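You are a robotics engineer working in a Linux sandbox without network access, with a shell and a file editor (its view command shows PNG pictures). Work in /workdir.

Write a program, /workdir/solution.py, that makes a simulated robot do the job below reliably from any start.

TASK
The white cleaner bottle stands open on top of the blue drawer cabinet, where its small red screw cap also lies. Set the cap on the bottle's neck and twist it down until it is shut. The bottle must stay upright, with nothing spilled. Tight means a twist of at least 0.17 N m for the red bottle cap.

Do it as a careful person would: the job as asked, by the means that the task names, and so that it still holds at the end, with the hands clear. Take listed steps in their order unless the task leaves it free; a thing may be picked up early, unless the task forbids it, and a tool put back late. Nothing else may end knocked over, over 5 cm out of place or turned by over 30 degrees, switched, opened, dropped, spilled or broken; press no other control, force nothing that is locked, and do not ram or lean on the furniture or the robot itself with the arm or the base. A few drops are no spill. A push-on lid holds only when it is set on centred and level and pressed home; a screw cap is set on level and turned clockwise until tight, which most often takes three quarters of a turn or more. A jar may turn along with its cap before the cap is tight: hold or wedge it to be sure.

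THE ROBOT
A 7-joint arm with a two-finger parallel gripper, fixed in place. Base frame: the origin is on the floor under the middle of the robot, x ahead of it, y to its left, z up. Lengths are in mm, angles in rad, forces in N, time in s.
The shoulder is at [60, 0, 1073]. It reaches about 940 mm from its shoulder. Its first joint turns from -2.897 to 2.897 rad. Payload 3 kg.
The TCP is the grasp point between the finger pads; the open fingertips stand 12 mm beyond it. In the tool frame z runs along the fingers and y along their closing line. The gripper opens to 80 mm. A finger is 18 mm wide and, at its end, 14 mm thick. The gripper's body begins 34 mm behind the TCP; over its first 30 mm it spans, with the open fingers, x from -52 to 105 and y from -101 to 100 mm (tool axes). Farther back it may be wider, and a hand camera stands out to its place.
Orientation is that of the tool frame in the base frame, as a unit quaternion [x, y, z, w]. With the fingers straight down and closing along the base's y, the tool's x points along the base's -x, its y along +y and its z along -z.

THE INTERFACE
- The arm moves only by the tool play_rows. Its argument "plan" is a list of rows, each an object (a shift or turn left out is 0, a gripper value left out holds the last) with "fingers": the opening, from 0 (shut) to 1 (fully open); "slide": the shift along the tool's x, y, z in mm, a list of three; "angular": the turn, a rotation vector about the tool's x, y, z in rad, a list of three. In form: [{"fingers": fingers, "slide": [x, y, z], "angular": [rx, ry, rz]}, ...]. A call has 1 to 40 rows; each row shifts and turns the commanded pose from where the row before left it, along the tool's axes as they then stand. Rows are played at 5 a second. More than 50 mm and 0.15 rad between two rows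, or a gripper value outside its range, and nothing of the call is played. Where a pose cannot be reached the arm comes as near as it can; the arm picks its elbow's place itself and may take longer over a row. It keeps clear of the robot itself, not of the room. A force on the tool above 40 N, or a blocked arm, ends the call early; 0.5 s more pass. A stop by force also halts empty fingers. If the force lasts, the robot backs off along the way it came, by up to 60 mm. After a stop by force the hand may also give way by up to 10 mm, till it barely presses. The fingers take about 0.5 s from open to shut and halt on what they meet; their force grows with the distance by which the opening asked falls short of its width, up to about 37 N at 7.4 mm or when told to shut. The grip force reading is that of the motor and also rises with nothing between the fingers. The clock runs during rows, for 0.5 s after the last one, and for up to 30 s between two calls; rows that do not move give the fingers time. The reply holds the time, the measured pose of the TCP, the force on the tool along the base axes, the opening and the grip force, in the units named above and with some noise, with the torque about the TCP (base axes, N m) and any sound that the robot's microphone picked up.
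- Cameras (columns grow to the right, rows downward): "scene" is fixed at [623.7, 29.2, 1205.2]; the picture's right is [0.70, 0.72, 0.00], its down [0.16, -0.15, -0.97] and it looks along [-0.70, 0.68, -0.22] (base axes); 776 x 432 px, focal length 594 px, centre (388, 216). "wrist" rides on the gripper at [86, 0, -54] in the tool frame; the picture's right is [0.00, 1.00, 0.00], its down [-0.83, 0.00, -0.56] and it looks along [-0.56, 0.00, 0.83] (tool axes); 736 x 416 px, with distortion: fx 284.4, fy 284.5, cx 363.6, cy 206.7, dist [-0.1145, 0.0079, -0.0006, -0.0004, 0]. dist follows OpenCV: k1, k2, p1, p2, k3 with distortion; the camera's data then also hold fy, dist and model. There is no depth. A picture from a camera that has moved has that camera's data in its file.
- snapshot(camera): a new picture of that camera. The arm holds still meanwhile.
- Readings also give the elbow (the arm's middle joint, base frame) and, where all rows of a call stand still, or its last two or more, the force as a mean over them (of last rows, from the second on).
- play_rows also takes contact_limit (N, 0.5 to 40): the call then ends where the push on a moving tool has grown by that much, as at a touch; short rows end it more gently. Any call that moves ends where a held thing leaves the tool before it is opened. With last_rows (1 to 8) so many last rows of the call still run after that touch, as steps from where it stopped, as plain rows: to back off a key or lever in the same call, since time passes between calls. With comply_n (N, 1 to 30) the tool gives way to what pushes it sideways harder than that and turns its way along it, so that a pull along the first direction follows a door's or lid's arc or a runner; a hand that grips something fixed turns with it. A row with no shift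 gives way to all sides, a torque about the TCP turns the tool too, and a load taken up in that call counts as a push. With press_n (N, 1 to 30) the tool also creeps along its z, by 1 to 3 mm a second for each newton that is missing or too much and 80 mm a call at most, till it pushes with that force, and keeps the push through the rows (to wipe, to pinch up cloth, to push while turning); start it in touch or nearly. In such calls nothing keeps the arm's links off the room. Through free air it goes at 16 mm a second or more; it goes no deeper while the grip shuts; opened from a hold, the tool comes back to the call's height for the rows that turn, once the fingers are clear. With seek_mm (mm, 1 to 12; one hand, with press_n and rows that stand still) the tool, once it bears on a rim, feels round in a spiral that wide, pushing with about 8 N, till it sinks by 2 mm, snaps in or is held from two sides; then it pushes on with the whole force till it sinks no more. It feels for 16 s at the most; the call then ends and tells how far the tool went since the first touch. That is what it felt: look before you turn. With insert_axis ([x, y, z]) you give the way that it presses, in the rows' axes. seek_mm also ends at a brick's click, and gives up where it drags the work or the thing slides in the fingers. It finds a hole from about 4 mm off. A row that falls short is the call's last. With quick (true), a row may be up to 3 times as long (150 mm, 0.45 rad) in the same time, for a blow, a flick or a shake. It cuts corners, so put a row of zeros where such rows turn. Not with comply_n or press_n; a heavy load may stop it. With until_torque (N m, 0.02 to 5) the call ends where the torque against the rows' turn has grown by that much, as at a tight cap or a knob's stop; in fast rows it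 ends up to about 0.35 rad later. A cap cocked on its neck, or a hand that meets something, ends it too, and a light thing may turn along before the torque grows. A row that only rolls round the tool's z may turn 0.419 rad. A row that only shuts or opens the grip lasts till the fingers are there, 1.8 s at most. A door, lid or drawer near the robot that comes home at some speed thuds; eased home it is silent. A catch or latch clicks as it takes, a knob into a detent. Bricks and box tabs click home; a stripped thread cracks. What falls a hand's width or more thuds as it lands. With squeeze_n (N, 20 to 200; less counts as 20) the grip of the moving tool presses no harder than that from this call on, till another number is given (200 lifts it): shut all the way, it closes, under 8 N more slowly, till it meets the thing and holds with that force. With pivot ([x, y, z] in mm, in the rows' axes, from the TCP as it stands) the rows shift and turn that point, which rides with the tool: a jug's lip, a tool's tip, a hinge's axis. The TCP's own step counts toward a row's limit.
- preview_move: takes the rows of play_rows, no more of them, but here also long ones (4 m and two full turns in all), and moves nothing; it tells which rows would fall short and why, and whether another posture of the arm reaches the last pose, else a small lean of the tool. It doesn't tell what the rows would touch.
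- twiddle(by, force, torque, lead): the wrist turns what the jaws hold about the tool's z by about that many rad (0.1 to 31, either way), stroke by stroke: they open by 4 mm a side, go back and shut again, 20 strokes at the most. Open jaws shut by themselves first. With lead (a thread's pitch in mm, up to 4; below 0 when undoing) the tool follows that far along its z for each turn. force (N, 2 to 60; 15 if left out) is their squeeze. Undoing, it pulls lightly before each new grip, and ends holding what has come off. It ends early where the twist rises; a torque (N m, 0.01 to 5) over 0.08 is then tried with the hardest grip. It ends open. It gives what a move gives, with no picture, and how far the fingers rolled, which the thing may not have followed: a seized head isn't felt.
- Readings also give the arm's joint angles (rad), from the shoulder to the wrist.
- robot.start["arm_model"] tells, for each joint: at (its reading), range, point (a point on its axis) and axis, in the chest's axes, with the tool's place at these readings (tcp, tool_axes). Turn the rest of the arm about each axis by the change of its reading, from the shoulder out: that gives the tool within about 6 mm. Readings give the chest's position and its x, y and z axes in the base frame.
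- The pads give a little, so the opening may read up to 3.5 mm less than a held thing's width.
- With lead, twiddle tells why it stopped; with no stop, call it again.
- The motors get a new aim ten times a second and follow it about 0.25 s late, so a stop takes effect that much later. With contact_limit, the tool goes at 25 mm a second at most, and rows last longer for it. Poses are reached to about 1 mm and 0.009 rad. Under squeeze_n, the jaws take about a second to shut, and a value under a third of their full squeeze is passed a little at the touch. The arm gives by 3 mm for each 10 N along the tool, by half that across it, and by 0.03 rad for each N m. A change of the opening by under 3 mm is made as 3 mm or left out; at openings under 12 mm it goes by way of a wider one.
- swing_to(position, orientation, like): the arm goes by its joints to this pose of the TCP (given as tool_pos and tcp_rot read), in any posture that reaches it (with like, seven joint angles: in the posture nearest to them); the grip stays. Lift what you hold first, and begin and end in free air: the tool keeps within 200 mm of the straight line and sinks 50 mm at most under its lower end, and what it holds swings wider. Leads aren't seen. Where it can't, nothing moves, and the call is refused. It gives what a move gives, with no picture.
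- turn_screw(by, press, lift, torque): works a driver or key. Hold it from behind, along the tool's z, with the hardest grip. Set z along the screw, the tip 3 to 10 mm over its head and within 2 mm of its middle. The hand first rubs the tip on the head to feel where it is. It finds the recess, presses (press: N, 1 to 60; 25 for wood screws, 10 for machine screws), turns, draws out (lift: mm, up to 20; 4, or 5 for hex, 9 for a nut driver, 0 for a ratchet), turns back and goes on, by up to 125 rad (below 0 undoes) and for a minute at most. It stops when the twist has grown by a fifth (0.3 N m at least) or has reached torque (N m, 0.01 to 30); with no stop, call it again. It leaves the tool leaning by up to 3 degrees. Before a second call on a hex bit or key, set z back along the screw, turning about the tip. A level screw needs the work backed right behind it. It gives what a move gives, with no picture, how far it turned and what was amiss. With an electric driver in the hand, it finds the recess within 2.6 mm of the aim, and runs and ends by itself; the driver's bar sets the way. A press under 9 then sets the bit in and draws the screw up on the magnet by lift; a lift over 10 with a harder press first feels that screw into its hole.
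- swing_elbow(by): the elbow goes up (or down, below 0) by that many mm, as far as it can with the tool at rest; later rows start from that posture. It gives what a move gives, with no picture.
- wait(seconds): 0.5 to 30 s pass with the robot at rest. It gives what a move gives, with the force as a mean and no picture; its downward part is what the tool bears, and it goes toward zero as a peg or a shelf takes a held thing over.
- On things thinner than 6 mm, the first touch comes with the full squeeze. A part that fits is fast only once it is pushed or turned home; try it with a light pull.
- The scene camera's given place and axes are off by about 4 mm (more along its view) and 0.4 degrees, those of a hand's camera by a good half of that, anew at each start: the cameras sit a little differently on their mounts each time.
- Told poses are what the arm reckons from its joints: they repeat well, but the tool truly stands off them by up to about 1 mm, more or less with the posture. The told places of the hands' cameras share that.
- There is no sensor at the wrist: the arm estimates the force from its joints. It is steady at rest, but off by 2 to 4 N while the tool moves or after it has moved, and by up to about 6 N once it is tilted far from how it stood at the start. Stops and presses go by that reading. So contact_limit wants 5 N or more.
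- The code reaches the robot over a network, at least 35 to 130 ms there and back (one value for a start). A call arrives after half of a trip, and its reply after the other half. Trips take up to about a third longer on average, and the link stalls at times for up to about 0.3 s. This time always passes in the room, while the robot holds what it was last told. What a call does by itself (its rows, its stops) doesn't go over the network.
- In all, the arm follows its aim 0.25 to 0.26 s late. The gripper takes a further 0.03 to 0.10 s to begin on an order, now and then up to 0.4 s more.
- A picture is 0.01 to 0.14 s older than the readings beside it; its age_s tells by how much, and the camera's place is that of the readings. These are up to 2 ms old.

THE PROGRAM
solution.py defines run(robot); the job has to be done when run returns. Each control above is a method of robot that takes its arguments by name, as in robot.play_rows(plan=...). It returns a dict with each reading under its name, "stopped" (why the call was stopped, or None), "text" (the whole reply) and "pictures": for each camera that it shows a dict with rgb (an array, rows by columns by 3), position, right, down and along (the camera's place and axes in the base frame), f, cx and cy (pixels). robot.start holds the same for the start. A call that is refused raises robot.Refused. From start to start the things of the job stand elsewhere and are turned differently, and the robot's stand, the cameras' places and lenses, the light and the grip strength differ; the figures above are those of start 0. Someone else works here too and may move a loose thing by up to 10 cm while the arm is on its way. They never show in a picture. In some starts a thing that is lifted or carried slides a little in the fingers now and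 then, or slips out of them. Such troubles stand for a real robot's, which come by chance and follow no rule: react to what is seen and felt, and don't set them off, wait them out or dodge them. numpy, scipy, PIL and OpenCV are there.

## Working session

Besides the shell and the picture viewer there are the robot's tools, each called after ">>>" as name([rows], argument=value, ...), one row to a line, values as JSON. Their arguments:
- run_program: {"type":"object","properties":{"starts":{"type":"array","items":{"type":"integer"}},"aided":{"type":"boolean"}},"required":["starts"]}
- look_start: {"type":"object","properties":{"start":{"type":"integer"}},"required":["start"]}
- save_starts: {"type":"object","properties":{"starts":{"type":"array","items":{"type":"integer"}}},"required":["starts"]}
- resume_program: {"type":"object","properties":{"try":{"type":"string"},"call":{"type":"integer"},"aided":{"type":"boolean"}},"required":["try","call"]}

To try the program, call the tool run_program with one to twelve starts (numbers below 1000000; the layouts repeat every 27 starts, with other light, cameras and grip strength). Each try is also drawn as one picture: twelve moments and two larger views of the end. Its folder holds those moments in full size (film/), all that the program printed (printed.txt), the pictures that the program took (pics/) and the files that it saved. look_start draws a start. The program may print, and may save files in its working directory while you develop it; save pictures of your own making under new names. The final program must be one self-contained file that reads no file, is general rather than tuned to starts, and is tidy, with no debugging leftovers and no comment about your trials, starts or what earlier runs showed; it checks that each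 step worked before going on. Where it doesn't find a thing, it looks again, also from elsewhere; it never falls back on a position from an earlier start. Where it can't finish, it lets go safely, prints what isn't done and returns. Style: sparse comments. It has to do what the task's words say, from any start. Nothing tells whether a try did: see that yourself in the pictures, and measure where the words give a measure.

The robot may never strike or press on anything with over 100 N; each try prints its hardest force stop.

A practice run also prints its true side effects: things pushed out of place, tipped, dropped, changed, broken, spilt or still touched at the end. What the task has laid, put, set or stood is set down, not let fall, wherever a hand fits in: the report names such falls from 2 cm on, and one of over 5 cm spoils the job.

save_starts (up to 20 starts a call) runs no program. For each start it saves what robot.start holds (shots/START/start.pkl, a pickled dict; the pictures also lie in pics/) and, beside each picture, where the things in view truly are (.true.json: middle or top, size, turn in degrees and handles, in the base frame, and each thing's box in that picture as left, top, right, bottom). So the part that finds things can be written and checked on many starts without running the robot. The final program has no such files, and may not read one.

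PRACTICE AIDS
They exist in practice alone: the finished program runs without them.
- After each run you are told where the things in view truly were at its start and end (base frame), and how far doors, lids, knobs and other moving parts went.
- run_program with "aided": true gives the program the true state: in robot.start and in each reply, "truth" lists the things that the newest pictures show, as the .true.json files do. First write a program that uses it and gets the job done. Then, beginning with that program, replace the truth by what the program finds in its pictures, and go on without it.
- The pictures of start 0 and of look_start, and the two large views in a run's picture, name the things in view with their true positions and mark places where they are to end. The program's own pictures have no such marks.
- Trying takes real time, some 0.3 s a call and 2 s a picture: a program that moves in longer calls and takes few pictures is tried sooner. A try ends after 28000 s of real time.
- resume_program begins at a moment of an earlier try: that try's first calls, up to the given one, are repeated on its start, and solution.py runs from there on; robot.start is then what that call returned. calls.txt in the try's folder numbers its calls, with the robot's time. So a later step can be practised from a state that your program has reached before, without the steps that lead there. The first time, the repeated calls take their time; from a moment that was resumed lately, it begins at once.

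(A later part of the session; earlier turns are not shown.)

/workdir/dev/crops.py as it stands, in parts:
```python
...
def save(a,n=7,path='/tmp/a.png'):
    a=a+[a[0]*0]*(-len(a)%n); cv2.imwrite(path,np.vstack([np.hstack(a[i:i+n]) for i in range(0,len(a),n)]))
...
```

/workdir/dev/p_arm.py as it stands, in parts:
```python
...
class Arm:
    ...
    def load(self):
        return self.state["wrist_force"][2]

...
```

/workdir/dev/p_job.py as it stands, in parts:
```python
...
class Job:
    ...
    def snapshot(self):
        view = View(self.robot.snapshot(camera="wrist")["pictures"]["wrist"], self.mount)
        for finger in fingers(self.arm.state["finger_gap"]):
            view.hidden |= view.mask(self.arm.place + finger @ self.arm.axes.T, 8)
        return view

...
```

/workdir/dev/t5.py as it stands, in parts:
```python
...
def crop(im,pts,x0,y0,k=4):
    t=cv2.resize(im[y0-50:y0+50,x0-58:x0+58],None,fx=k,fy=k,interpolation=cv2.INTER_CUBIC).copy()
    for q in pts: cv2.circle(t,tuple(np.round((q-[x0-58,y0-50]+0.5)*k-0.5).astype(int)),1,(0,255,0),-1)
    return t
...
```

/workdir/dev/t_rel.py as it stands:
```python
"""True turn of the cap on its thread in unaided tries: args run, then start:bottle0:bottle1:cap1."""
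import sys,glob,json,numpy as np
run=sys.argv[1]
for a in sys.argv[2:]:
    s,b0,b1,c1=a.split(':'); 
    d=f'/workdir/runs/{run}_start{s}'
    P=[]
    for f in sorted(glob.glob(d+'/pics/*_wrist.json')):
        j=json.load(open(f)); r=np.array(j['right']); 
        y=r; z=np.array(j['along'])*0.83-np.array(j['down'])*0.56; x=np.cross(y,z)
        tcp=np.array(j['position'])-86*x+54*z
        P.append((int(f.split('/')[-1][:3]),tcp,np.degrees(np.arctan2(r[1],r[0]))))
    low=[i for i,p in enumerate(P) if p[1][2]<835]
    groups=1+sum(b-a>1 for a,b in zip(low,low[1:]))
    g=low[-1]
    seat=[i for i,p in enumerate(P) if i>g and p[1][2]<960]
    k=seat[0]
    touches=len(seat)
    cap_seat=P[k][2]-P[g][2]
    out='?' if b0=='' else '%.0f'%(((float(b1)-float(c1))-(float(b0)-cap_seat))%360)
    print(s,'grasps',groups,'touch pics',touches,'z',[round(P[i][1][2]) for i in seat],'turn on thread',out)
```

>>> run_program(starts=[552,553,554,555,556,557,558,559,560,561,562,563], aided=false)

```text
start 552: the program ran to its end; ended at 312 s after 179 calls; force stops 0; side effects: none; picture: runs/050_start552/film.png
truly, at the start (base frame, mm): cleaner bottle middle [425.0, 402.0, 874.0], turned -147.0 degrees; steel dish middle [396.0, 509.0, 825.0], turned -135.0 degrees; red bottle cap middle [410.0, 665.0, 808.0], turned -135.0 degrees
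truly, at the end (base frame, mm): cleaner bottle middle [424.0, 408.0, 874.0], turned -174.0 degrees; red bottle cap middle [424.0, 408.0, 944.0], turned -147.0 degrees; steel dish middle [396.0, 509.0, 825.0], turned -135.0 degrees
The cap is on the bottle and tight, at about 0.22 N m.

start 553: the program ran to its end; ended at 232 s after 128 calls; force stops 0; side effects: none; picture: runs/050_start553/film.png
truly, at the start (base frame, mm): cleaner bottle middle [205.0, 734.0, 874.0], turned 85.0 degrees; sponge middle [-90.0, 580.0, 736.0]; tub lid middle [-90.0, 750.0, 776.0], turned 0.0 degrees; job card middle [-270.0, 590.0, 720.0], turned -3.0 degrees; flux remover spray button middle [-435.0, 670.0, 862.0], slid to -0.0 (shut 0.0, open 3.0)
truly, at the end (base frame, mm): cleaner bottle middle [206.0, 737.0, 874.0], turned 63.0 degrees; red bottle cap middle [206.0, 737.0, 944.0], turned -142.0 degrees; steel dish middle [426.0, 770.0, 825.0], turned 0.0 degrees; blue wiping cloth middle [292.0, 482.0, 801.0], its own corners [[166.0, 360.0, 801.0], [405.0, 355.0, 802.0], [412.0, 597.0, 801.0], [173.0, 601.0, 801.0]], 100% lying open
truly, parts that move: flux remover spray button slides from 0 (shut) to 3 (open) mm: -0 at the start, -0 to -0 on the way, -0 at the end; top cabinet drawer slides from 0 (shut) to 420 (open) mm: 0 at the start, 0 to 0 on the way, 0 at the end
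The cap is on the bottle and tight, at about 0.23 N m.

start 554: the program ran to its end; ended at 274 s after 143 calls; force stops 0; side effects: none; picture: runs/050_start554/film.png
truly, at the start (base frame, mm): cleaner bottle middle [241.0, 650.0, 874.0], turned 179.0 degrees; blue wiping cloth middle [242.0, 482.0, 801.0], its own corners [[116.0, 360.0, 801.0], [355.0, 355.0, 802.0], [362.0, 597.0, 801.0], [123.0, 601.0, 801.0]], 100% lying open; red bottle cap middle [153.0, 670.0, 808.0], turned 0.0 degrees; steel dish middle [273.0, 770.0, 825.0], turned 0.0 degrees; top cabinet drawer middle [240.0, 474.0, 670.0], slid to 0.0 (shut 0.0, open 420.0)
truly, at the end (base frame, mm): cleaner bottle middle [241.0, 652.0, 874.0], turned 139.0 degrees; red bottle cap middle [241.0, 652.0, 944.0], turned -161.0 degrees; steel dish middle [273.0, 770.0, 825.0], turned 0.0 degrees; blue wiping cloth middle [242.0, 482.0, 801.0], its own corners [[116.0, 360.0, 801.0], [355.0, 355.0, 802.0], [362.0, 597.0, 801.0], [123.0, 601.0, 801.0]], 100% lying open
truly, parts that move: top cabinet drawer slides from 0 (shut) to 420 (open) mm: 0 at the start, 0 to 0 on the way, 0 at the end
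The cap is on the bottle and tight, at about 0.18 N m.

start 555: the program ran to its end; ended at 260 s after 142 calls; force stops 0; side effects: none; picture: runs/050_start555/film.png
truly, at the start (base frame, mm): cleaner bottle middle [90.0, 643.0, 874.0], turned -4.0 degrees; blue wiping cloth middle [242.0, 482.0, 801.0], its own corners [[116.0, 360.0, 801.0], [355.0, 355.0, 802.0], [362.0, 597.0, 801.0], [123.0, 601.0, 801.0]], 100% lying open; red bottle cap middle [224.0, 670.0, 808.0], turned 0.0 degrees; sponge middle [-140.0, 580.0, 736.0]
truly, at the end (base frame, mm): cleaner bottle middle [95.0, 646.0, 874.0], turned -27.0 degrees; red bottle cap middle [95.0, 646.0, 944.0], turned 59.0 degrees; blue wiping cloth middle [242.0, 482.0, 801.0], its own corners [[116.0, 360.0, 801.0], [355.0, 355.0, 802.0], [362.0, 597.0, 801.0], [123.0, 601.0, 801.0]], 100% lying open; steel dish middle [344.0, 770.0, 825.0], turned 0.0 degrees; tub lid middle [-140.0, 750.0, 776.0], turned 0.0 degrees
truly, parts that move: top cabinet drawer slides from 0 (shut) to 420 (open) mm: 0 at the start, 0 to 0 on the way, 0 at the end
The cap is on the bottle and tight, at about 0.21 N m.

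start 556: the program ran to its end; ended at 334 s after 185 calls; force stops 0; side effects: none; picture: runs/050_start556/film.png
truly, at the start (base frame, mm): cleaner bottle middle [147.0, 683.0, 874.0], turned 103.0 degrees; sponge middle [-90.0, 580.0, 736.0]; job card middle [-270.0, 590.0, 720.0], turned -3.0 degrees; flux remover spray button middle [-435.0, 670.0, 862.0], slid to -0.0 (shut 0.0, open 3.0); tub lid middle [-90.0, 750.0, 776.0], turned 0.0 degrees
truly, at the end (base frame, mm): cleaner bottle middle [149.0, 682.0, 874.0], turned 63.0 degrees; red bottle cap middle [149.0, 682.0, 944.0], turned 35.0 degrees; steel dish middle [384.0, 770.0, 825.0], turned 0.0 degrees; blue wiping cloth middle [292.0, 482.0, 801.0], its own corners [[166.0, 360.0, 801.0], [405.0, 355.0, 802.0], [412.0, 597.0, 801.0], [173.0, 601.0, 801.0]], 100% lying open; tub lid middle [-90.0, 750.0, 776.0], turned 0.0 degrees
truly, parts that move: flux remover spray button slides from 0 (shut) to 3 (open) mm: -0 at the start, -0 to -0 on the way, -0 at the end; top cabinet drawer slides from 0 (shut) to 420 (open) mm: 0 at the start, 0 to 0 on the way, 0 at the end
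The cap is on the bottle and tight, at about 0.22 N m.

start 557: the program ran to its end; ended at 354 s after 208 calls; force stops 0; side effects: none; picture: runs/050_start557/film.png
truly, at the start (base frame, mm): cleaner bottle middle [144.0, 703.0, 874.0], turned 95.0 degrees; blue wiping cloth middle [292.0, 482.0, 801.0], its own corners [[166.0, 360.0, 801.0], [405.0, 355.0, 802.0], [412.0, 597.0, 801.0], [173.0, 601.0, 801.0]], 100% lying open; red bottle cap middle [203.0, 670.0, 808.0], turned 0.0 degrees
truly, at the end (base frame, mm): cleaner bottle middle [145.0, 703.0, 874.0], turned 64.0 degrees; red bottle cap middle [145.0, 703.0, 944.0], turned 46.0 degrees; steel dish middle [323.0, 770.0, 825.0], turned 0.0 degrees; blue wiping cloth middle [292.0, 482.0, 801.0], its own corners [[166.0, 360.0, 801.0], [405.0, 355.0, 802.0], [412.0, 597.0, 801.0], [173.0, 601.0, 801.0]], 100% lying open; tub lid middle [-90.0, 750.0, 776.0], turned 0.0 degrees; parts tub middle [-90.0, 750.0, 749.0], turned 0.0 degrees
truly, parts that move: top cabinet drawer slides from 0 (shut) to 420 (open) mm: 0 at the start, 0 to 0 on the way, 0 at the end
The cap is on the bottle and tight, at about 0.21 N m.

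start 558: the program ran to its end; ended at 314 s after 176 calls; force stops 0; side effects: none; picture: runs/050_start558/film.png
truly, at the start (base frame, mm): cleaner bottle middle [209.0, 735.0, 874.0], turned 12.0 degrees; blue wiping cloth middle [342.0, 482.0, 801.0], its own corners [[216.0, 360.0, 801.0], [455.0, 355.0, 802.0], [462.0, 597.0, 801.0], [223.0, 601.0, 801.0]], 100% lying open; sponge middle [-40.0, 580.0, 736.0]; red bottle cap middle [300.0, 670.0, 808.0], turned 0.0 degrees
truly, at the end (base frame, mm): cleaner bottle middle [208.0, 740.0, 874.0], turned -35.0 degrees; red bottle cap middle [208.0, 740.0, 944.0], turned 101.0 degrees; steel dish middle [420.0, 770.0, 825.0], turned 0.0 degrees; tub lid middle [-40.0, 750.0, 776.0], turned 0.0 degrees; blue wiping cloth middle [342.0, 482.0, 801.0], its own corners [[216.0, 360.0, 801.0], [455.0, 355.0, 802.0], [462.0, 597.0, 801.0], [223.0, 601.0, 801.0]], 100% lying open
The cap is on the bottle and tight, at about 0.20 N m.

start 559: the program ran to its end; ended at 279 s after 154 calls; force stops 0; side effects: none; picture: runs/050_start559/film.png
truly, at the start (base frame, mm): cleaner bottle middle [236.0, 736.0, 874.0], turned 121.0 degrees; blue wiping cloth middle [292.0, 532.0, 801.0], its own corners [[166.0, 410.0, 801.0], [405.0, 405.0, 802.0], [412.0, 647.0, 801.0], [173.0, 651.0, 801.0]], 100% lying open; red bottle cap middle [150.0, 759.0, 808.0], turned 0.0 degrees; sponge middle [-90.0, 630.0, 736.0]
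truly, at the end (base frame, mm): cleaner bottle middle [234.0, 739.0, 874.0], turned 88.0 degrees; red bottle cap middle [234.0, 739.0, 944.0], turned -149.0 degrees; steel dish middle [270.0, 859.0, 825.0], turned 0.0 degrees; blue wiping cloth middle [292.0, 532.0, 801.0], its own corners [[166.0, 410.0, 801.0], [405.0, 405.0, 802.0], [412.0, 647.0, 801.0], [173.0, 651.0, 801.0]], 100% lying open
truly, parts that move: top cabinet drawer slides from 0 (shut) to 420 (open) mm: 0 at the start, 0 to 0 on the way, 0 at the end
The cap is on the bottle and tight, at about 0.21 N m.

start 560: the program ran to its end; ended at 260 s after 149 calls; force stops 0; side effects: none; picture: runs/050_start560/film.png
truly, at the start (base frame, mm): cleaner bottle middle [242.0, 693.0, 874.0], turned 146.0 degrees; blue wiping cloth middle [242.0, 482.0, 801.0], its own corners [[116.0, 360.0, 801.0], [355.0, 355.0, 802.0], [362.0, 597.0, 801.0], [123.0, 601.0, 801.0]], 100% lying open
truly, at the end (base frame, mm): cleaner bottle middle [244.0, 692.0, 874.0], turned 124.0 degrees; red bottle cap middle [244.0, 692.0, 944.0], turned 171.0 degrees; steel dish middle [220.0, 813.0, 825.0], turned 0.0 degrees; blue wiping cloth middle [242.0, 482.0, 801.0], its own corners [[116.0, 360.0, 801.0], [355.0, 355.0, 802.0], [362.0, 597.0, 801.0], [123.0, 601.0, 801.0]], 100% lying open
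truly, parts that move: top cabinet drawer slides from 0 (shut) to 420 (open) mm: 0 at the start, 0 to 0 on the way, 0 at the end
The cap is on the bottle and tight, at about 0.22 N m.

start 561: the program ran to its end; ended at 304 s after 178 calls; force stops 0; side effects: none; picture: runs/050_start561/film.png
truly, at the start (base frame, mm): cleaner bottle middle [74.0, 779.0, 874.0], turned 29.0 degrees; blue wiping cloth middle [242.0, 482.0, 801.0], its own corners [[116.0, 360.0, 801.0], [355.0, 355.0, 802.0], [362.0, 597.0, 801.0], [123.0, 601.0, 801.0]], 100% lying open; red bottle cap middle [68.0, 670.0, 808.0], turned 0.0 degrees; steel dish middle [188.0, 770.0, 825.0], turned 0.0 degrees
truly, at the end (base frame, mm): cleaner bottle middle [78.0, 782.0, 874.0], turned 9.0 degrees; red bottle cap middle [78.0, 782.0, 944.0], turned 135.0 degrees; steel dish middle [188.0, 770.0, 825.0], turned 0.0 degrees; tub lid middle [-140.0, 750.0, 776.0], turned 0.0 degrees; parts tub middle [-140.0, 750.0, 749.0], turned 0.0 degrees; blue wiping cloth middle [242.0, 482.0, 801.0], its own corners [[116.0, 360.0, 801.0], [355.0, 355.0, 802.0], [362.0, 597.0, 801.0], [123.0, 601.0, 801.0]], 100% lying open
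truly, parts that move: print button slides from 0 (shut) to 3 (open) mm: -0 at the start, -0 to -0 on the way, -0 at the end
The cap is on the bottle and tight, at about 0.22 N m.

start 562: the program ran to its end; ended at 248 s after 142 calls; force stops 0; side effects: none; picture: runs/050_start562/film.png
truly, at the start (base frame, mm): cleaner bottle middle [59.0, 769.0, 874.0], turned -157.0 degrees; blue wiping cloth middle [292.0, 482.0, 801.0], its own corners [[166.0, 360.0, 801.0], [405.0, 355.0, 802.0], [412.0, 597.0, 801.0], [173.0, 601.0, 801.0]], 100% lying open
truly, at the end (base frame, mm): cleaner bottle middle [78.0, 772.0, 874.0], turned 180.0 degrees; red bottle cap middle [78.0, 772.0, 944.0], turned 139.0 degrees; steel dish middle [235.0, 770.0, 825.0], turned 0.0 degrees; tub lid middle [-90.0, 750.0, 776.0], turned 0.0 degrees; parts tub middle [-90.0, 750.0, 749.0], turned 0.0 degrees; label printer plug middle [-90.0, 925.0, 753.0], turned 0.0 degrees; sponge middle [-90.0, 580.0, 736.0]
truly, parts that move: print button slides from 0 (shut) to 3 (open) mm: -0 at the start, -0 to -0 on the way, -0 at the end; label printer lid turns from 0 (shut) to 100 (open) degrees: -0 at the start, -0 to -0 on the way, -0 at the end
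The cap is on the bottle and tight, at about 0.24 N m.

start 563: the program ran to its end; ended at 261 s after 146 calls; force stops 0; side effects: none; picture: runs/050_start563/film.png
truly, at the start (base frame, mm): cleaner bottle middle [317.0, 702.0, 874.0], turned 91.0 degrees; blue wiping cloth middle [342.0, 482.0, 801.0], its own corners [[216.0, 360.0, 801.0], [455.0, 355.0, 802.0], [462.0, 597.0, 801.0], [223.0, 601.0, 801.0]], 100% lying open; top cabinet drawer middle [340.0, 474.0, 670.0], slid to 0.0 (shut 0.0, open 420.0)
truly, at the end (base frame, mm): cleaner bottle middle [319.0, 697.0, 874.0], turned 67.0 degrees; red bottle cap middle [319.0, 697.0, 944.0], turned -144.0 degrees; steel dish middle [320.0, 856.0, 825.0], turned 0.0 degrees; blue wiping cloth middle [342.0, 482.0, 801.0], its own corners [[216.0, 360.0, 801.0], [455.0, 355.0, 802.0], [462.0, 597.0, 801.0], [223.0, 601.0, 801.0]], 100% lying open
truly, parts that move: top cabinet drawer slides from 0 (shut) to 420 (open) mm: 0 at the start, 0 to 0 on the way, 0 at the end
The cap is on the bottle and tight, at about 0.20 N m.
```

```bash
cd /workdir; python dev/t_rel.py 050 552:-147:-174:-12 553:85:63:-142 554:179:139:-161 555:-4:-27:59 556:103:63:35 557:95:64:46 558:12:-35:101 559:121:88:-149 560:146:124:171 561:29:9:135 562:-157:180:139 563:91:67:-144
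```

```text
552 grasps 1 touch pics 1 z [958] turn on thread 262
553 grasps 1 touch pics 1 z [957] turn on thread 258
554 grasps 1 touch pics 1 z [957] turn on thread 265
555 grasps 1 touch pics 1 z [953] turn on thread 263
556 grasps 1 touch pics 1 z [954] turn on thread 263
557 grasps 1 touch pics 1 z [956] turn on thread 263
558 grasps 1 touch pics 1 z [955] turn on thread 263
559 grasps 1 touch pics 1 z [957] turn on thread 261
560 grasps 1 touch pics 1 z [955] turn on thread 267
561 grasps 1 touch pics 1 z [954] turn on thread 265
562 grasps 1 touch pics 1 z [954] turn on thread 263
563 grasps 1 touch pics 1 z [953] turn on thread 262
```

```bash
cd /workdir; grep snapshot runs/050_start553/calls.txt | tr '\n' ';'; ls runs/050_start553/pics | grep json | tr '\n' ' '
cat > solution.py <<'E'
def run(robot):
    r = robot.snapshot(camera="wrist")
    print([(t["name"], t["centre"], t.get("yaw")) for t in r.get("truth", []) if "bottle" in t["name"]])
E
```

```text
4 4.7 s snapshot;6 6.7 s snapshot;8 8.8 s snapshot;10 13.0 s snapshot;12 16.0 s snapshot;14 18.9 s snapshot;18 23.1 s snapshot;20 30.0 s snapshot;22 33.0 s snapshot;24 34.4 s snapshot;27 42.4 s snapshot;29 43.7 s snapshot;31 45.1 s snapshot;35 51.0 s snapshot;52 82.1 s snapshot;73 119.8 s snapshot;126 229.1 s snapshot;000_scene.json 000_wrist.json 004_wrist.json 007_wrist.json 009_wrist.json 012_wrist.json 014_wrist.json 017_wrist.json 021_wrist.json 024_wrist.json 026_wrist.json 028_wrist.json 033_wrist.json 035_wrist.json 037_wrist.json 042_wrist.json 064_wrist.json 091_wrist.json 155_wrist.json 
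```

>>> resume_program(try="050_start553", call=35, aided=true)

```text
start 553: the program ran to its end; ended at 51 s after 1 calls; force stops 0; side effects: solvent/cap is still touched; picture: runs/051_start553/film.png
truly, at the start (base frame, mm): cleaner bottle middle [205.0, 734.0, 874.0], turned 85.0 degrees; sponge middle [-90.0, 580.0, 736.0]; tub lid middle [-90.0, 750.0, 776.0], turned 0.0 degrees; job card middle [-270.0, 590.0, 720.0], turned -3.0 degrees; flux remover spray button middle [-435.0, 670.0, 862.0], slid to -0.0 (shut 0.0, open 3.0)
truly, at the end (base frame, mm): cleaner bottle middle [204.0, 735.0, 874.0], turned 85.0 degrees; red bottle cap middle [205.0, 735.0, 947.0], turned 143.0 degrees; steel dish middle [426.0, 770.0, 825.0], turned 0.0 degrees; blue wiping cloth middle [292.0, 482.0, 801.0], its own corners [[166.0, 360.0, 801.0], [405.0, 355.0, 802.0], [412.0, 597.0, 801.0], [173.0, 601.0, 801.0]], 100% lying open; tub lid middle [-90.0, 750.0, 776.0], turned 0.0 degrees; parts tub middle [-90.0, 750.0, 749.0], turned 0.0 degrees; sponge middle [-90.0, 580.0, 736.0]; label printer plug middle [-90.0, 925.0, 753.0], turned 0.0 degrees; label printer cord middle [-158.0, 876.0, 733.0]
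truly, parts that move: flux remover spray button slides from 0 (shut) to 3 (open) mm: -0 at the start, -0 to -0 on the way, -0 at the end; top cabinet drawer slides from 0 (shut) to 420 (open) mm: 0 at the start, 0 to 0 on the way, 0 at the end
[('cleaner bottle', [204.0, 735.0, 874.0], 85.0), ('red bottle cap', [205.0, 735.0, 947.0], 143.0)]
```

```bash
cd /workdir; cp dev/final_v1.py solution.py; cmp solution.py runs/050_start553/solution.py && echo restored
```

```text
restored
```

>>> run_program(starts=[564,565,566,7013,48211,90377,123457,250001,388802,512345,777001,999983], aided=false)

```text
start 564: the program ran to its end; ended at 415 s after 234 calls; force stops 2, the hardest at 40 N; side effects: none; picture: runs/052_start564/film.png
truly, at the start (base frame, mm): cleaner bottle middle [337.0, 383.0, 874.0], turned -168.0 degrees; steel dish middle [293.0, 477.0, 825.0], turned -135.0 degrees
truly, at the end (base frame, mm): cleaner bottle middle [328.0, 391.0, 874.0], turned 153.0 degrees; red bottle cap middle [328.0, 391.0, 944.0], turned 33.0 degrees; steel dish middle [293.0, 477.0, 825.0], turned -135.0 degrees
truly, parts that move: top cabinet drawer slides from 0 (shut) to 420 (open) mm: 0 at the start, 0 to 0 on the way, 0 at the end
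The cap is on the bottle and tight, at about 0.22 N m.

start 565: the program ran to its end; ended at 323 s after 185 calls; force stops 0; side effects: none; picture: runs/052_start565/film.png
truly, at the start (base frame, mm): cleaner bottle middle [120.0, 721.0, 874.0], turned 154.0 degrees; red bottle cap middle [228.0, 670.0, 808.0], turned 0.0 degrees; blue wiping cloth middle [292.0, 482.0, 801.0], its own corners [[166.0, 360.0, 801.0], [405.0, 355.0, 802.0], [412.0, 597.0, 801.0], [173.0, 601.0, 801.0]], 100% lying open
truly, at the end (base frame, mm): cleaner bottle middle [124.0, 720.0, 874.0], turned 97.0 degrees; red bottle cap middle [124.0, 720.0, 944.0], turned 168.0 degrees; steel dish middle [348.0, 770.0, 825.0], turned 0.0 degrees; tub lid middle [-90.0, 750.0, 776.0], turned 0.0 degrees; blue wiping cloth middle [292.0, 482.0, 801.0], its own corners [[166.0, 360.0, 801.0], [405.0, 355.0, 802.0], [412.0, 597.0, 801.0], [173.0, 601.0, 801.0]], 100% lying open; parts tub middle [-90.0, 750.0, 749.0], turned 0.0 degrees
The cap is on the bottle and tight, at about 0.23 N m.

start 566: the program ran to its end; ended at 349 s after 207 calls; force stops 1, the hardest at 40 N; side effects: none; picture: runs/052_start566/film.png
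truly, at the start (base frame, mm): cleaner bottle middle [216.0, 797.0, 874.0], turned 1.0 degrees; blue wiping cloth middle [242.0, 532.0, 801.0], its own corners [[116.0, 410.0, 801.0], [355.0, 405.0, 802.0], [362.0, 647.0, 801.0], [123.0, 651.0, 801.0]], 100% lying open; red bottle cap middle [199.0, 720.0, 808.0], turned 0.0 degrees
truly, at the end (base frame, mm): cleaner bottle middle [214.0, 797.0, 874.0], turned -30.0 degrees; red bottle cap middle [214.0, 797.0, 944.0], turned 129.0 degrees; steel dish middle [319.0, 820.0, 825.0], turned 0.0 degrees; blue wiping cloth middle [242.0, 532.0, 801.0], its own corners [[116.0, 410.0, 801.0], [355.0, 405.0, 802.0], [362.0, 647.0, 801.0], [123.0, 651.0, 801.0]], 100% lying open
truly, parts that move: top cabinet drawer slides from 0 (shut) to 420 (open) mm: 0 at the start, 0 to 0 on the way, 0 at the end
The cap is on the bottle and tight, at about 0.19 N m.

start 7013: the program ran to its end; ended at 283 s after 149 calls; force stops 0; side effects: none; picture: runs/052_start7013/film.png
truly, at the start (base frame, mm): cleaner bottle middle [242.0, 693.0, 874.0], turned 146.0 degrees; blue wiping cloth middle [242.0, 482.0, 801.0], its own corners [[116.0, 360.0, 801.0], [355.0, 355.0, 802.0], [362.0, 597.0, 801.0], [123.0, 601.0, 801.0]], 100% lying open; red bottle cap middle [100.0, 713.0, 808.0], turned 0.0 degrees; steel dish middle [220.0, 813.0, 825.0], turned 0.0 degrees
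truly, at the end (base frame, mm): cleaner bottle middle [247.0, 691.0, 874.0], turned 105.0 degrees; red bottle cap middle [247.0, 691.0, 944.0], turned 155.0 degrees; steel dish middle [220.0, 813.0, 825.0], turned 0.0 degrees; blue wiping cloth middle [242.0, 482.0, 801.0], its own corners [[116.0, 360.0, 801.0], [355.0, 355.0, 802.0], [362.0, 597.0, 801.0], [123.0, 601.0, 801.0]], 100% lying open
truly, parts that move: top cabinet drawer slides from 0 (shut) to 420 (open) mm: 0 at the start, 0 to 0 on the way, 0 at the end
The cap is on the bottle and tight, at about 0.21 N m.

start 48211: the program ran to its end; ended at 276 s after 155 calls; force stops 0; side effects: none; picture: runs/052_start48211/film.png
truly, at the start (base frame, mm): cleaner bottle middle [147.0, 683.0, 874.0], turned 103.0 degrees; blue wiping cloth middle [292.0, 482.0, 801.0], its own corners [[166.0, 360.0, 801.0], [405.0, 355.0, 802.0], [412.0, 597.0, 801.0], [173.0, 601.0, 801.0]], 100% lying open
truly, at the end (base frame, mm): cleaner bottle middle [153.0, 686.0, 874.0], turned 62.0 degrees; red bottle cap middle [153.0, 686.0, 944.0], turned 32.0 degrees; steel dish middle [384.0, 770.0, 825.0], turned 0.0 degrees; blue wiping cloth middle [292.0, 482.0, 801.0], its own corners [[166.0, 360.0, 801.0], [405.0, 355.0, 802.0], [412.0, 597.0, 801.0], [173.0, 601.0, 801.0]], 100% lying open; tub lid middle [-90.0, 750.0, 776.0], turned 0.0 degrees
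truly, parts that move: top cabinet drawer slides from 0 (shut) to 420 (open) mm: 0 at the start, 0 to 0 on the way, 0 at the end
The cap is on the bottle and tight, at about 0.22 N m.

start 90377: the program ran to its end; ended at 274 s after 160 calls; force stops 0; side effects: none; picture: runs/052_start90377/film.png
truly, at the start (base frame, mm): cleaner bottle middle [239.0, 758.0, 874.0], turned -155.0 degrees; sponge middle [-90.0, 580.0, 736.0]; tub lid middle [-90.0, 750.0, 776.0], turned 0.0 degrees
truly, at the end (base frame, mm): cleaner bottle middle [245.0, 758.0, 874.0], turned 163.0 degrees; red bottle cap middle [245.0, 758.0, 944.0], turned 106.0 degrees; steel dish middle [432.0, 770.0, 825.0], turned 0.0 degrees; blue wiping cloth middle [292.0, 482.0, 801.0], its own corners [[166.0, 360.0, 801.0], [405.0, 355.0, 802.0], [412.0, 597.0, 801.0], [173.0, 601.0, 801.0]], 100% lying open
truly, parts that move: top cabinet drawer slides from 0 (shut) to 420 (open) mm: 0 at the start, 0 to 0 on the way, 0 at the end
The cap is on the bottle and tight, at about 0.24 N m.

start 123457: the program ran to its end; ended at 236 s after 132 calls; force stops 0; side effects: none; picture: runs/052_start123457/film.png
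truly, at the start (base frame, mm): cleaner bottle middle [205.0, 734.0, 874.0], turned 85.0 degrees; blue wiping cloth middle [292.0, 482.0, 801.0], its own corners [[166.0, 360.0, 801.0], [405.0, 355.0, 802.0], [412.0, 597.0, 801.0], [173.0, 601.0, 801.0]], 100% lying open
truly, at the end (base frame, mm): cleaner bottle middle [204.0, 738.0, 874.0], turned 60.0 degrees; red bottle cap middle [204.0, 738.0, 944.0], turned -148.0 degrees; steel dish middle [426.0, 770.0, 825.0], turned 0.0 degrees; blue wiping cloth middle [292.0, 482.0, 801.0], its own corners [[166.0, 360.0, 801.0], [405.0, 355.0, 802.0], [412.0, 597.0, 801.0], [173.0, 601.0, 801.0]], 100% lying open; tub lid middle [-90.0, 750.0, 776.0], turned 0.0 degrees
truly, parts that move: top cabinet drawer slides from 0 (shut) to 420 (open) mm: 0 at the start, 0 to 0 on the way, 0 at the end
The cap is on the bottle and tight, at about 0.22 N m.

start 250001: the program ran to its end; ended at 261 s after 155 calls; force stops 0; side effects: none; picture: runs/052_start250001/film.png
truly, at the start (base frame, mm): cleaner bottle middle [239.0, 758.0, 874.0], turned -155.0 degrees; blue wiping cloth middle [292.0, 482.0, 801.0], its own corners [[166.0, 360.0, 801.0], [405.0, 355.0, 802.0], [412.0, 597.0, 801.0], [173.0, 601.0, 801.0]], 100% lying open; red bottle cap middle [312.0, 670.0, 808.0], turned 0.0 degrees; sponge middle [-90.0, 580.0, 736.0]
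truly, at the end (base frame, mm): cleaner bottle middle [236.0, 759.0, 874.0], turned -177.0 degrees; red bottle cap middle [236.0, 759.0, 944.0], turned 126.0 degrees; steel dish middle [432.0, 770.0, 825.0], turned 0.0 degrees; blue wiping cloth middle [292.0, 482.0, 801.0], its own corners [[166.0, 360.0, 801.0], [405.0, 355.0, 802.0], [412.0, 597.0, 801.0], [173.0, 601.0, 801.0]], 100% lying open
truly, parts that move: top cabinet drawer slides from 0 (shut) to 420 (open) mm: 0 at the start, 0 to 0 on the way, 0 at the end
The cap is on the bottle and tight, at about 0.29 N m.

start 388802: the program ran to its end; ended at 381 s after 221 calls; force stops 0; side effects: none; picture: runs/052_start388802/film.png
truly, at the start (base frame, mm): cleaner bottle middle [203.0, 692.0, 874.0], turned -136.0 degrees; blue wiping cloth middle [242.0, 482.0, 801.0], its own corners [[116.0, 360.0, 801.0], [355.0, 355.0, 802.0], [362.0, 597.0, 801.0], [123.0, 601.0, 801.0]], 100% lying open
truly, at the end (base frame, mm): cleaner bottle middle [202.0, 692.0, 874.0], turned 165.0 degrees; red bottle cap middle [202.0, 692.0, 944.0], turned -176.0 degrees; steel dish middle [220.0, 812.0, 825.0], turned 0.0 degrees; blue wiping cloth middle [242.0, 482.0, 801.0], its own corners [[116.0, 360.0, 801.0], [355.0, 355.0, 802.0], [362.0, 597.0, 801.0], [123.0, 601.0, 801.0]], 100% lying open
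truly, parts that move: top cabinet drawer slides from 0 (shut) to 420 (open) mm: 0 at the start, 0 to 0 on the way, 0 at the end
The cap is on the bottle and tight, at about 0.21 N m.

start 512345: the program ran to its end; ended at 234 s after 126 calls; force stops 0; side effects: none; picture: runs/052_start512345/film.png
truly, at the start (base frame, mm): cleaner bottle middle [242.0, 693.0, 874.0], turned 146.0 degrees; blue wiping cloth middle [242.0, 482.0, 801.0], its own corners [[116.0, 360.0, 801.0], [355.0, 355.0, 802.0], [362.0, 597.0, 801.0], [123.0, 601.0, 801.0]], 100% lying open; red bottle cap middle [100.0, 713.0, 808.0], turned 0.0 degrees
truly, at the end (base frame, mm): cleaner bottle middle [244.0, 695.0, 874.0], turned 122.0 degrees; red bottle cap middle [244.0, 695.0, 944.0], turned 174.0 degrees; steel dish middle [220.0, 813.0, 825.0], turned 0.0 degrees; blue wiping cloth middle [242.0, 482.0, 801.0], its own corners [[116.0, 360.0, 801.0], [355.0, 355.0, 802.0], [362.0, 597.0, 801.0], [123.0, 601.0, 801.0]], 100% lying open
truly, parts that move: top cabinet drawer slides from 0 (shut) to 420 (open) mm: 0 at the start, 0 to 0 on the way, 0 at the end
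The cap is on the bottle and tight, at about 0.24 N m.

start 777001: the program ran to its end; ended at 252 s after 137 calls; force stops 0; side effects: none; picture: runs/052_start777001/film.png
truly, at the start (base frame, mm): cleaner bottle middle [59.0, 769.0, 874.0], turned -157.0 degrees; red bottle cap middle [115.0, 670.0, 808.0], turned 0.0 degrees; blue wiping cloth middle [292.0, 482.0, 801.0], its own corners [[166.0, 360.0, 801.0], [405.0, 355.0, 802.0], [412.0, 597.0, 801.0], [173.0, 601.0, 801.0]], 100% lying open
truly, at the end (base frame, mm): cleaner bottle middle [80.0, 772.0, 874.0], turned 169.0 degrees; red bottle cap middle [80.0, 772.0, 944.0], turned 131.0 degrees; steel dish middle [235.0, 770.0, 825.0], turned 0.0 degrees; tub lid middle [-90.0, 750.0, 776.0], turned 0.0 degrees; parts tub middle [-90.0, 750.0, 749.0], turned 0.0 degrees; label printer plug middle [-90.0, 925.0, 753.0], turned 0.0 degrees; sponge middle [-90.0, 580.0, 736.0]
truly, parts that move: print button slides from 0 (shut) to 3 (open) mm: -0 at the start, -0 to -0 on the way, -0 at the end; top cabinet drawer slides from 0 (shut) to 420 (open) mm: 0 at the start, 0 to 0 on the way, 0 at the end; middle cabinet drawer slides from 0 (shut) to 420 (open) mm: 0 at the start, 0 to 0 on the way, 0 at the end; label printer lid turns from 0 (shut) to 100 (open) degrees: -0 at the start, -0 to -0 on the way, -0 at the end
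The cap is on the bottle and tight, at about 0.22 N m.

start 999983: the program ran to its end; ended at 346 s after 192 calls; force stops 0; side effects: none; picture: runs/052_start999983/film.png
truly, at the start (base frame, mm): cleaner bottle middle [107.0, 738.0, 874.0], turned 1.0 degrees; flux remover spray button middle [-385.0, 670.0, 862.0], slid to -0.0 (shut 0.0, open 3.0); job card middle [-220.0, 590.0, 720.0], turned -3.0 degrees; sponge middle [-40.0, 580.0, 736.0]; print button middle [-257.0, 750.0, 784.0], slid to -0.0 (shut 0.0, open 3.0); flux remover can middle [-385.0, 670.0, 785.0], turned 0.0 degrees; board brush middle [-380.0, 560.0, 736.0], turned 90.0 degrees; blue ink pad middle [-165.0, 690.0, 726.0], turned 0.0 degrees; label printer switch middle [-313.0, 750.0, 789.0], turned to 0.0 degrees (shut 0.0, open 60.0); tub lid middle [-40.0, 750.0, 776.0], turned 0.0 degrees; rubber stamp middle [-175.0, 790.0, 759.0], turned 90.0 degrees; label printer lid middle [-285.0, 833.0, 811.0], turned to -0.0 degrees (shut 0.0, open 100.0); parts tub middle [-40.0, 750.0, 749.0], turned 0.0 degrees
truly, at the end (base frame, mm): cleaner bottle middle [116.0, 738.0, 874.0], turned -48.0 degrees; red bottle cap middle [116.0, 738.0, 944.0], turned 45.0 degrees; tub lid middle [-40.0, 750.0, 776.0], turned 0.0 degrees; steel dish middle [320.0, 866.0, 825.0], turned 0.0 degrees; parts tub middle [-40.0, 750.0, 749.0], turned 0.0 degrees; label printer plug middle [-40.0, 925.0, 753.0], turned 0.0 degrees; sponge middle [-40.0, 580.0, 736.0]
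truly, parts that move: flux remover spray button slides from 0 (shut) to 3 (open) mm: -0 at the start, -0 to -0 on the way, -0 at the end; print button slides from 0 (shut) to 3 (open) mm: -0 at the start, -0 to -0 on the way, -0 at the end; label printer switch turns from 0 (shut) to 60 (open) degrees: 0 at the start, 0 to 0 on the way, 0 at the end; label printer lid turns from 0 (shut) to 100 (open) degrees: -0 at the start, -0 to -0 on the way, -0 at the end
The cap is on the bottle and tight, at about 0.23 N m.
```

```bash
cd /workdir; python dev/t_rel.py 052 564:-168:153:168 565:154:97:168 566:1:-30:129 7013:146:105:155 48211:103:62:32 90377:-155:163:106 123457:85:60:-148 250001:-155:-177:126 388802:-136:165:-176 512345:146:122:174 777001:-157:169:131 999983:1:-48:45
python - <<'E'
from PIL import Image
import glob
ds=sorted(glob.glob('/workdir/runs/048_*')+glob.glob('/workdir/runs/050_*')+glob.glob('/workdir/runs/052_*'))
m=Image.new('RGB',(6*320,6*180))
for i,d in enumerate(ds):
    im=Image.open(d+'/film.png').crop((960,410,1280,590))
    m.paste(im,((i%6)*320,(i//6)*180))
m.save('/workdir/dev/ends.png'); print(len(ds))
E
```

```text
564 grasps 2 touch pics 1 z [957] turn on thread 165
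565 grasps 1 touch pics 1 z [953] turn on thread 268
566 grasps 1 touch pics 1 z [958] turn on thread 263
7013 grasps 1 touch pics 1 z [954] turn on thread 264
48211 grasps 1 touch pics 1 z [956] turn on thread 265
90377 grasps 1 touch pics 1 z [954] turn on thread 262
123457 grasps 1 touch pics 1 z [954] turn on thread 261
250001 grasps 1 touch pics 1 z [954] turn on thread 262
388802 grasps 1 touch pics 1 z [955] turn on thread 261
512345 grasps 1 touch pics 1 z [953] turn on thread 263
777001 grasps 1 touch pics 1 z [954] turn on thread 260
999983 grasps 1 touch pics 1 z [955] turn on thread 259
36
```

View /workdir/dev/ends.png

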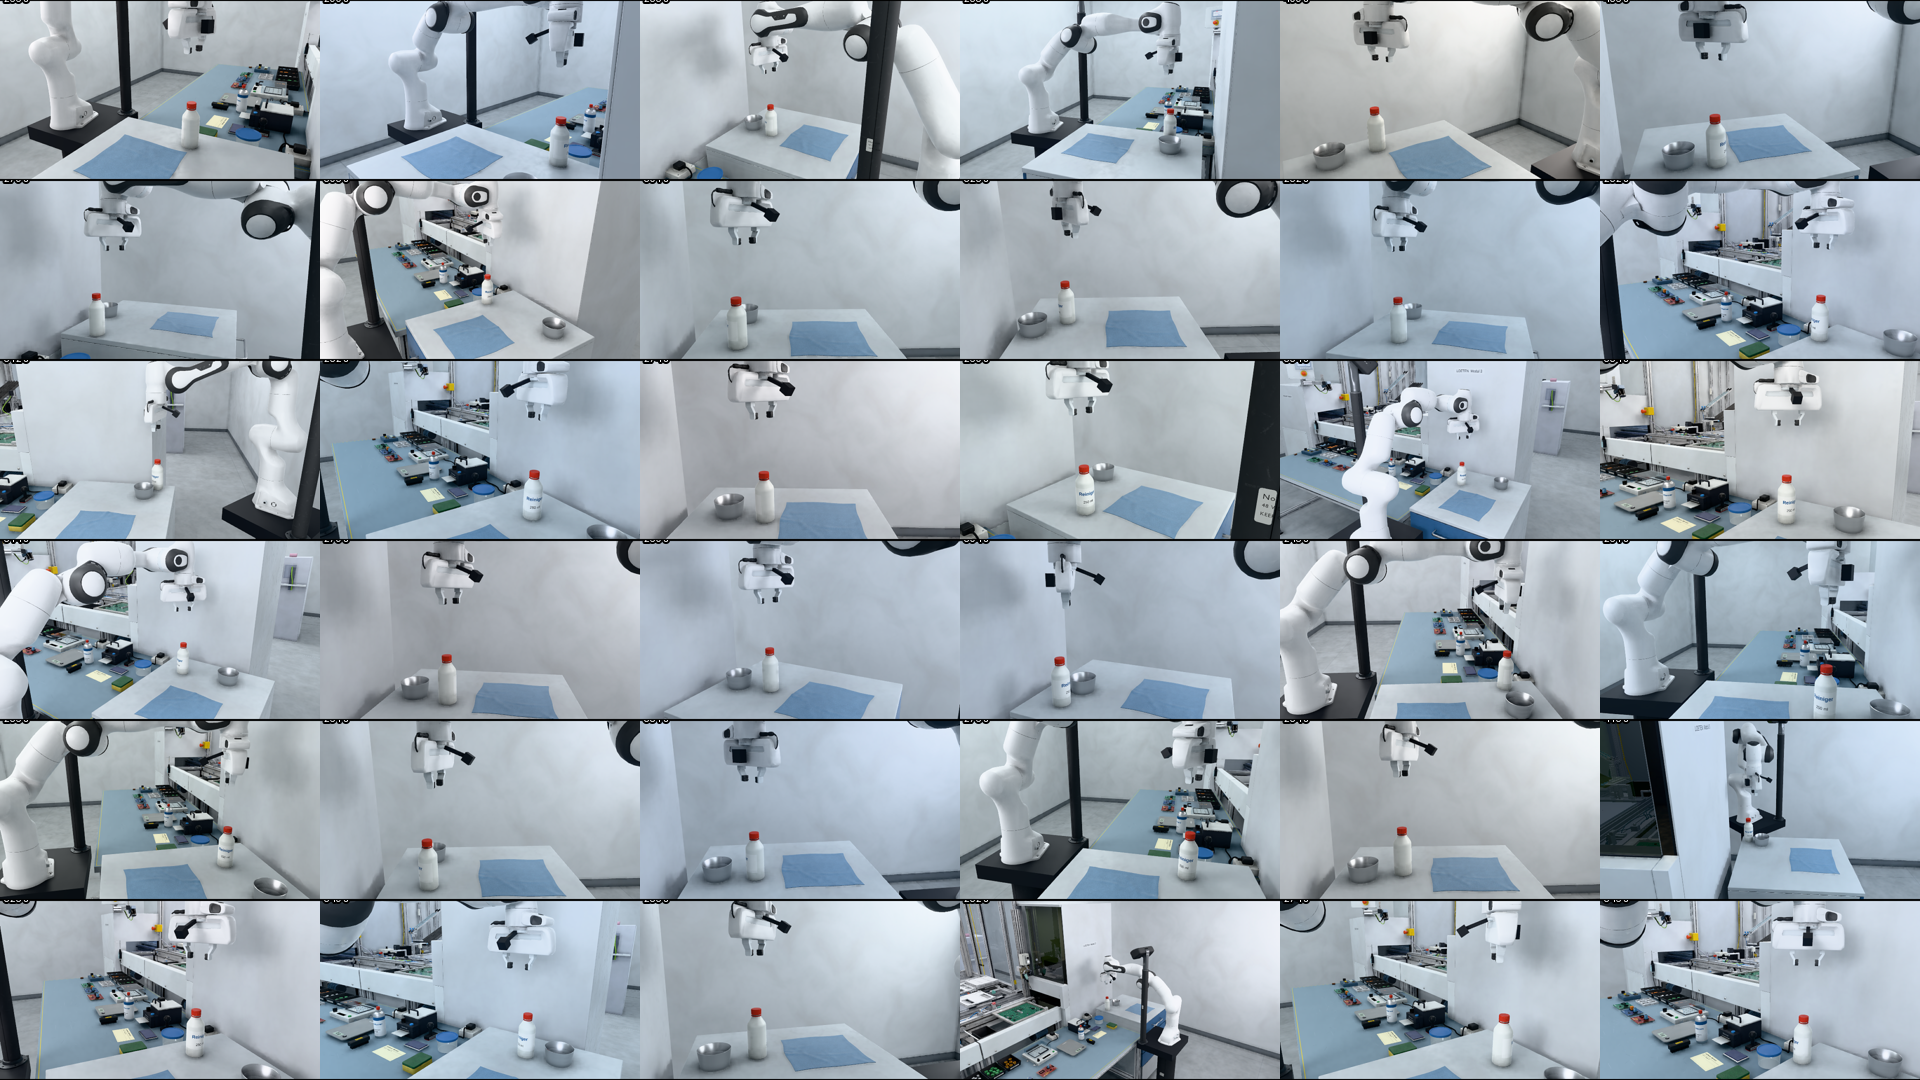

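```bash
cd /workdir; python - <<'E'
import glob,json,numpy as np
for s in (564,999983,777001):
  d=f'/workdir/runs/052_start{s}'
  calls=[l.split() for l in open(d+'/calls.txt') if 'snapshot' in l]
  print(s)
  for f,c in zip(sorted(glob.glob(d+'/pics/*_wrist.json'))[1:],calls):
    j=json.load(open(f)); r=np.array(j['right']); z=np.array(j['along'])*0.83-np.array(j['down'])*0.56; x=np.cross(r,z)
    print(' call',c[0],c[1],f[-14:-11],np.round(np.array(j['position'])-86*x+54*z),round(np.degrees(np.arctan2(r[1],r[0]))),round(np.degrees(np.arcsin(x[2]))))
E
cat > solution.py <<'E'
def run(robot):
    r = robot.snapshot(camera="wrist")
    print([(t["name"], t["centre"], t.get("yaw")) for t in r.get("truth", []) if "bottle" in t["name"]])
E
```

```text
564
 call 4 4.0 004 [ 196.  356. 1200.] 119 0
 call 6 6.1 007 [ 196.  356. 1200.] 159 0
 call 8 8.1 009 [ 196.  355. 1201.] -161 -1
 call 10 11.9 012 [ 298.  418. 1025.] -153 0
 call 12 14.9 014 [ 298.  421. 1025.] 151 0
 call 14 17.8 017 [ 300.  420. 1025.] 93 0
 call 18 27.3 022 [ 306.  634. 1000.] -58 -8
 call 20 34.1 025 [306. 634. 861.] -58 -8
 call 22 37.0 027 [304. 634. 817.] -58 -8
 call 24 39.1 030 [304. 634. 817.] -58 -8
 call 26 42.3 032 [ 304.  634. 1000.] -58 -9
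 call 29 51.8 037 [ 299.  422. 1026.] 150 0
 call 31 54.6 039 [ 345.  646. 1090.] 105 0
 call 33 58.7 042 [ 343.  646. 1090.] -152 0
 call 37 65.2 047 [ 176.  611. 1000.] 111 -28
 call 39 72.0 050 [180. 609. 865.] 112 -28
 call 47 90.2 060 [ 299.  421. 1026.] 150 0
 call 49 92.9 063 [ 344.  647. 1088.] 105 0
 call 51 97.0 065 [ 344.  645. 1089.] -152 0
 call 55 102.9 070 [  75.  753. 1001.] 128 -8
 call 57 109.8 073 [ 76. 754. 864.] 128 -8
 call 59 113.0 075 [ 75. 754. 819.] 127 -8
 call 61 115.0 077 [ 75. 754. 819.] 127 -8
 call 64 123.6 081 [ 336.  383. 1002.] 139 -9
 call 66 125.0 084 [335. 384. 984.] 139 -8
 call 68 126.5 086 [335. 383. 974.] 139 -9
 call 72 131.6 090 [334. 383. 966.] 139 -8
 call 76 136.2 095 [337. 385. 966.] 139 -9
 call 81 143.4 101 [335. 384. 957.] 139 -8
 call 104 181.2 128 [327. 393. 977.] 134 0
 call 132 225.7 160 [327. 391. 977.] 134 0
 call 172 292.4 204 [327. 390. 976.] 134 0
 call 232 411.4 270 [327. 391. 973.] 65 0
999983
 call 4 5.3 005 [ 127.  375. 1200.] 130 0
 call 6 7.4 007 [ 127.  375. 1200.] 170 0
 call 8 9.6 009 [ 127.  375. 1200.] -150 0
 call 10 14.2 012 [ 104.  743. 1026.] -126 0
 call 12 17.3 014 [ 105.  740. 1025.] 177 0
 call 14 20.4 017 [ 107.  741. 1026.] 119 0
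 call 18 28.3 022 [ 199.  767. 1000.] -110 -8
 call 20 35.2 025 [199. 767. 862.] -110 -8
 call 22 38.5 027 [198. 767. 816.] -110 -9
 call 24 40.0 029 [198. 767. 816.] -110 -9
 call 27 45.6 033 [ 105.  740. 1001.] -118 -9
 call 29 47.1 035 [106. 740. 982.] -118 -9
 call 31 48.6 038 [105. 740. 971.] -118 -9
 call 34 53.0 041 [106. 739. 955.] -117 -9
 call 63 100.9 079 [118. 741. 977.] -119 0
 call 89 148.3 111 [114. 740. 978.] -118 0
 call 139 251.7 170 [117. 740. 977.] -119 0
 call 190 343.0 226 [116. 739. 975.] -145 0
777001
 call 4 3.9 004 [  93.  380. 1200.] 136 0
 call 6 6.0 007 [  91.  378. 1200.] 175 -1
 call 8 8.0 009 [  92.  379. 1200.] -144 0
 call 10 12.4 012 [  62.  746. 1027.] -123 0
 call 12 15.4 014 [  61.  746. 1025.] -180 0
 call 14 18.4 017 [  63.  745. 1025.] 123 0
 call 18 23.4 021 [ 117.  671. 1001.] -179 0
 call 20 30.4 025 [118. 671. 858.] -179 0
 call 22 33.4 027 [118. 670. 816.] -179 0
 call 24 34.8 029 [118. 670. 816.] -179 0
 call 27 40.9 033 [  62.  768. 1001.] -114 0
 call 29 42.2 035 [ 61. 768. 982.] -114 0
 call 31 43.6 038 [ 60. 769. 970.] -114 -1
 call 34 47.7 041 [ 61. 769. 954.] -114 0
 call 54 85.2 068 [ 77. 769. 977.] -115 0
 call 75 123.1 095 [ 79. 769. 975.] -115 0
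 call 135 249.0 165 [ 78. 772. 974.] 167 0
```

View /workdir/runs/052_start564/film.png

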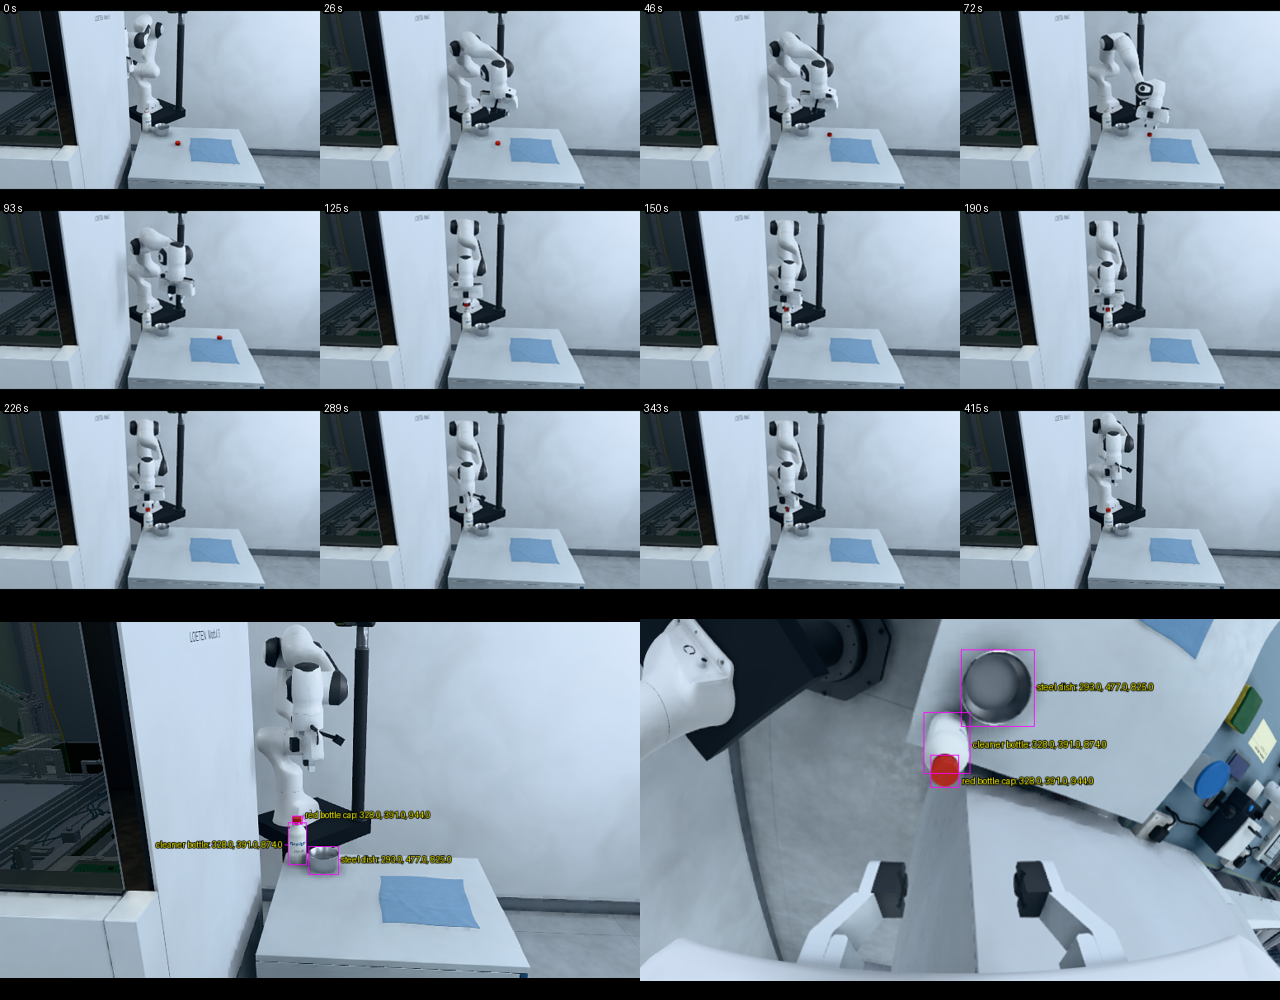

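```bash
cd /workdir; python - <<'E'
from PIL import Image
ims=[Image.open(f'/workdir/runs/052_start564/pics/{n}_wrist.png') for n in ('030','032','050','073')]
W,H=ims[0].size; m=Image.new('RGB',(2*W,2*H))
for i,im in enumerate(ims): m.paste(im,((i%2)*W,(i//2)*H))
m.save('/workdir/dev/m564.png')
E
```

```text
(no output)
```

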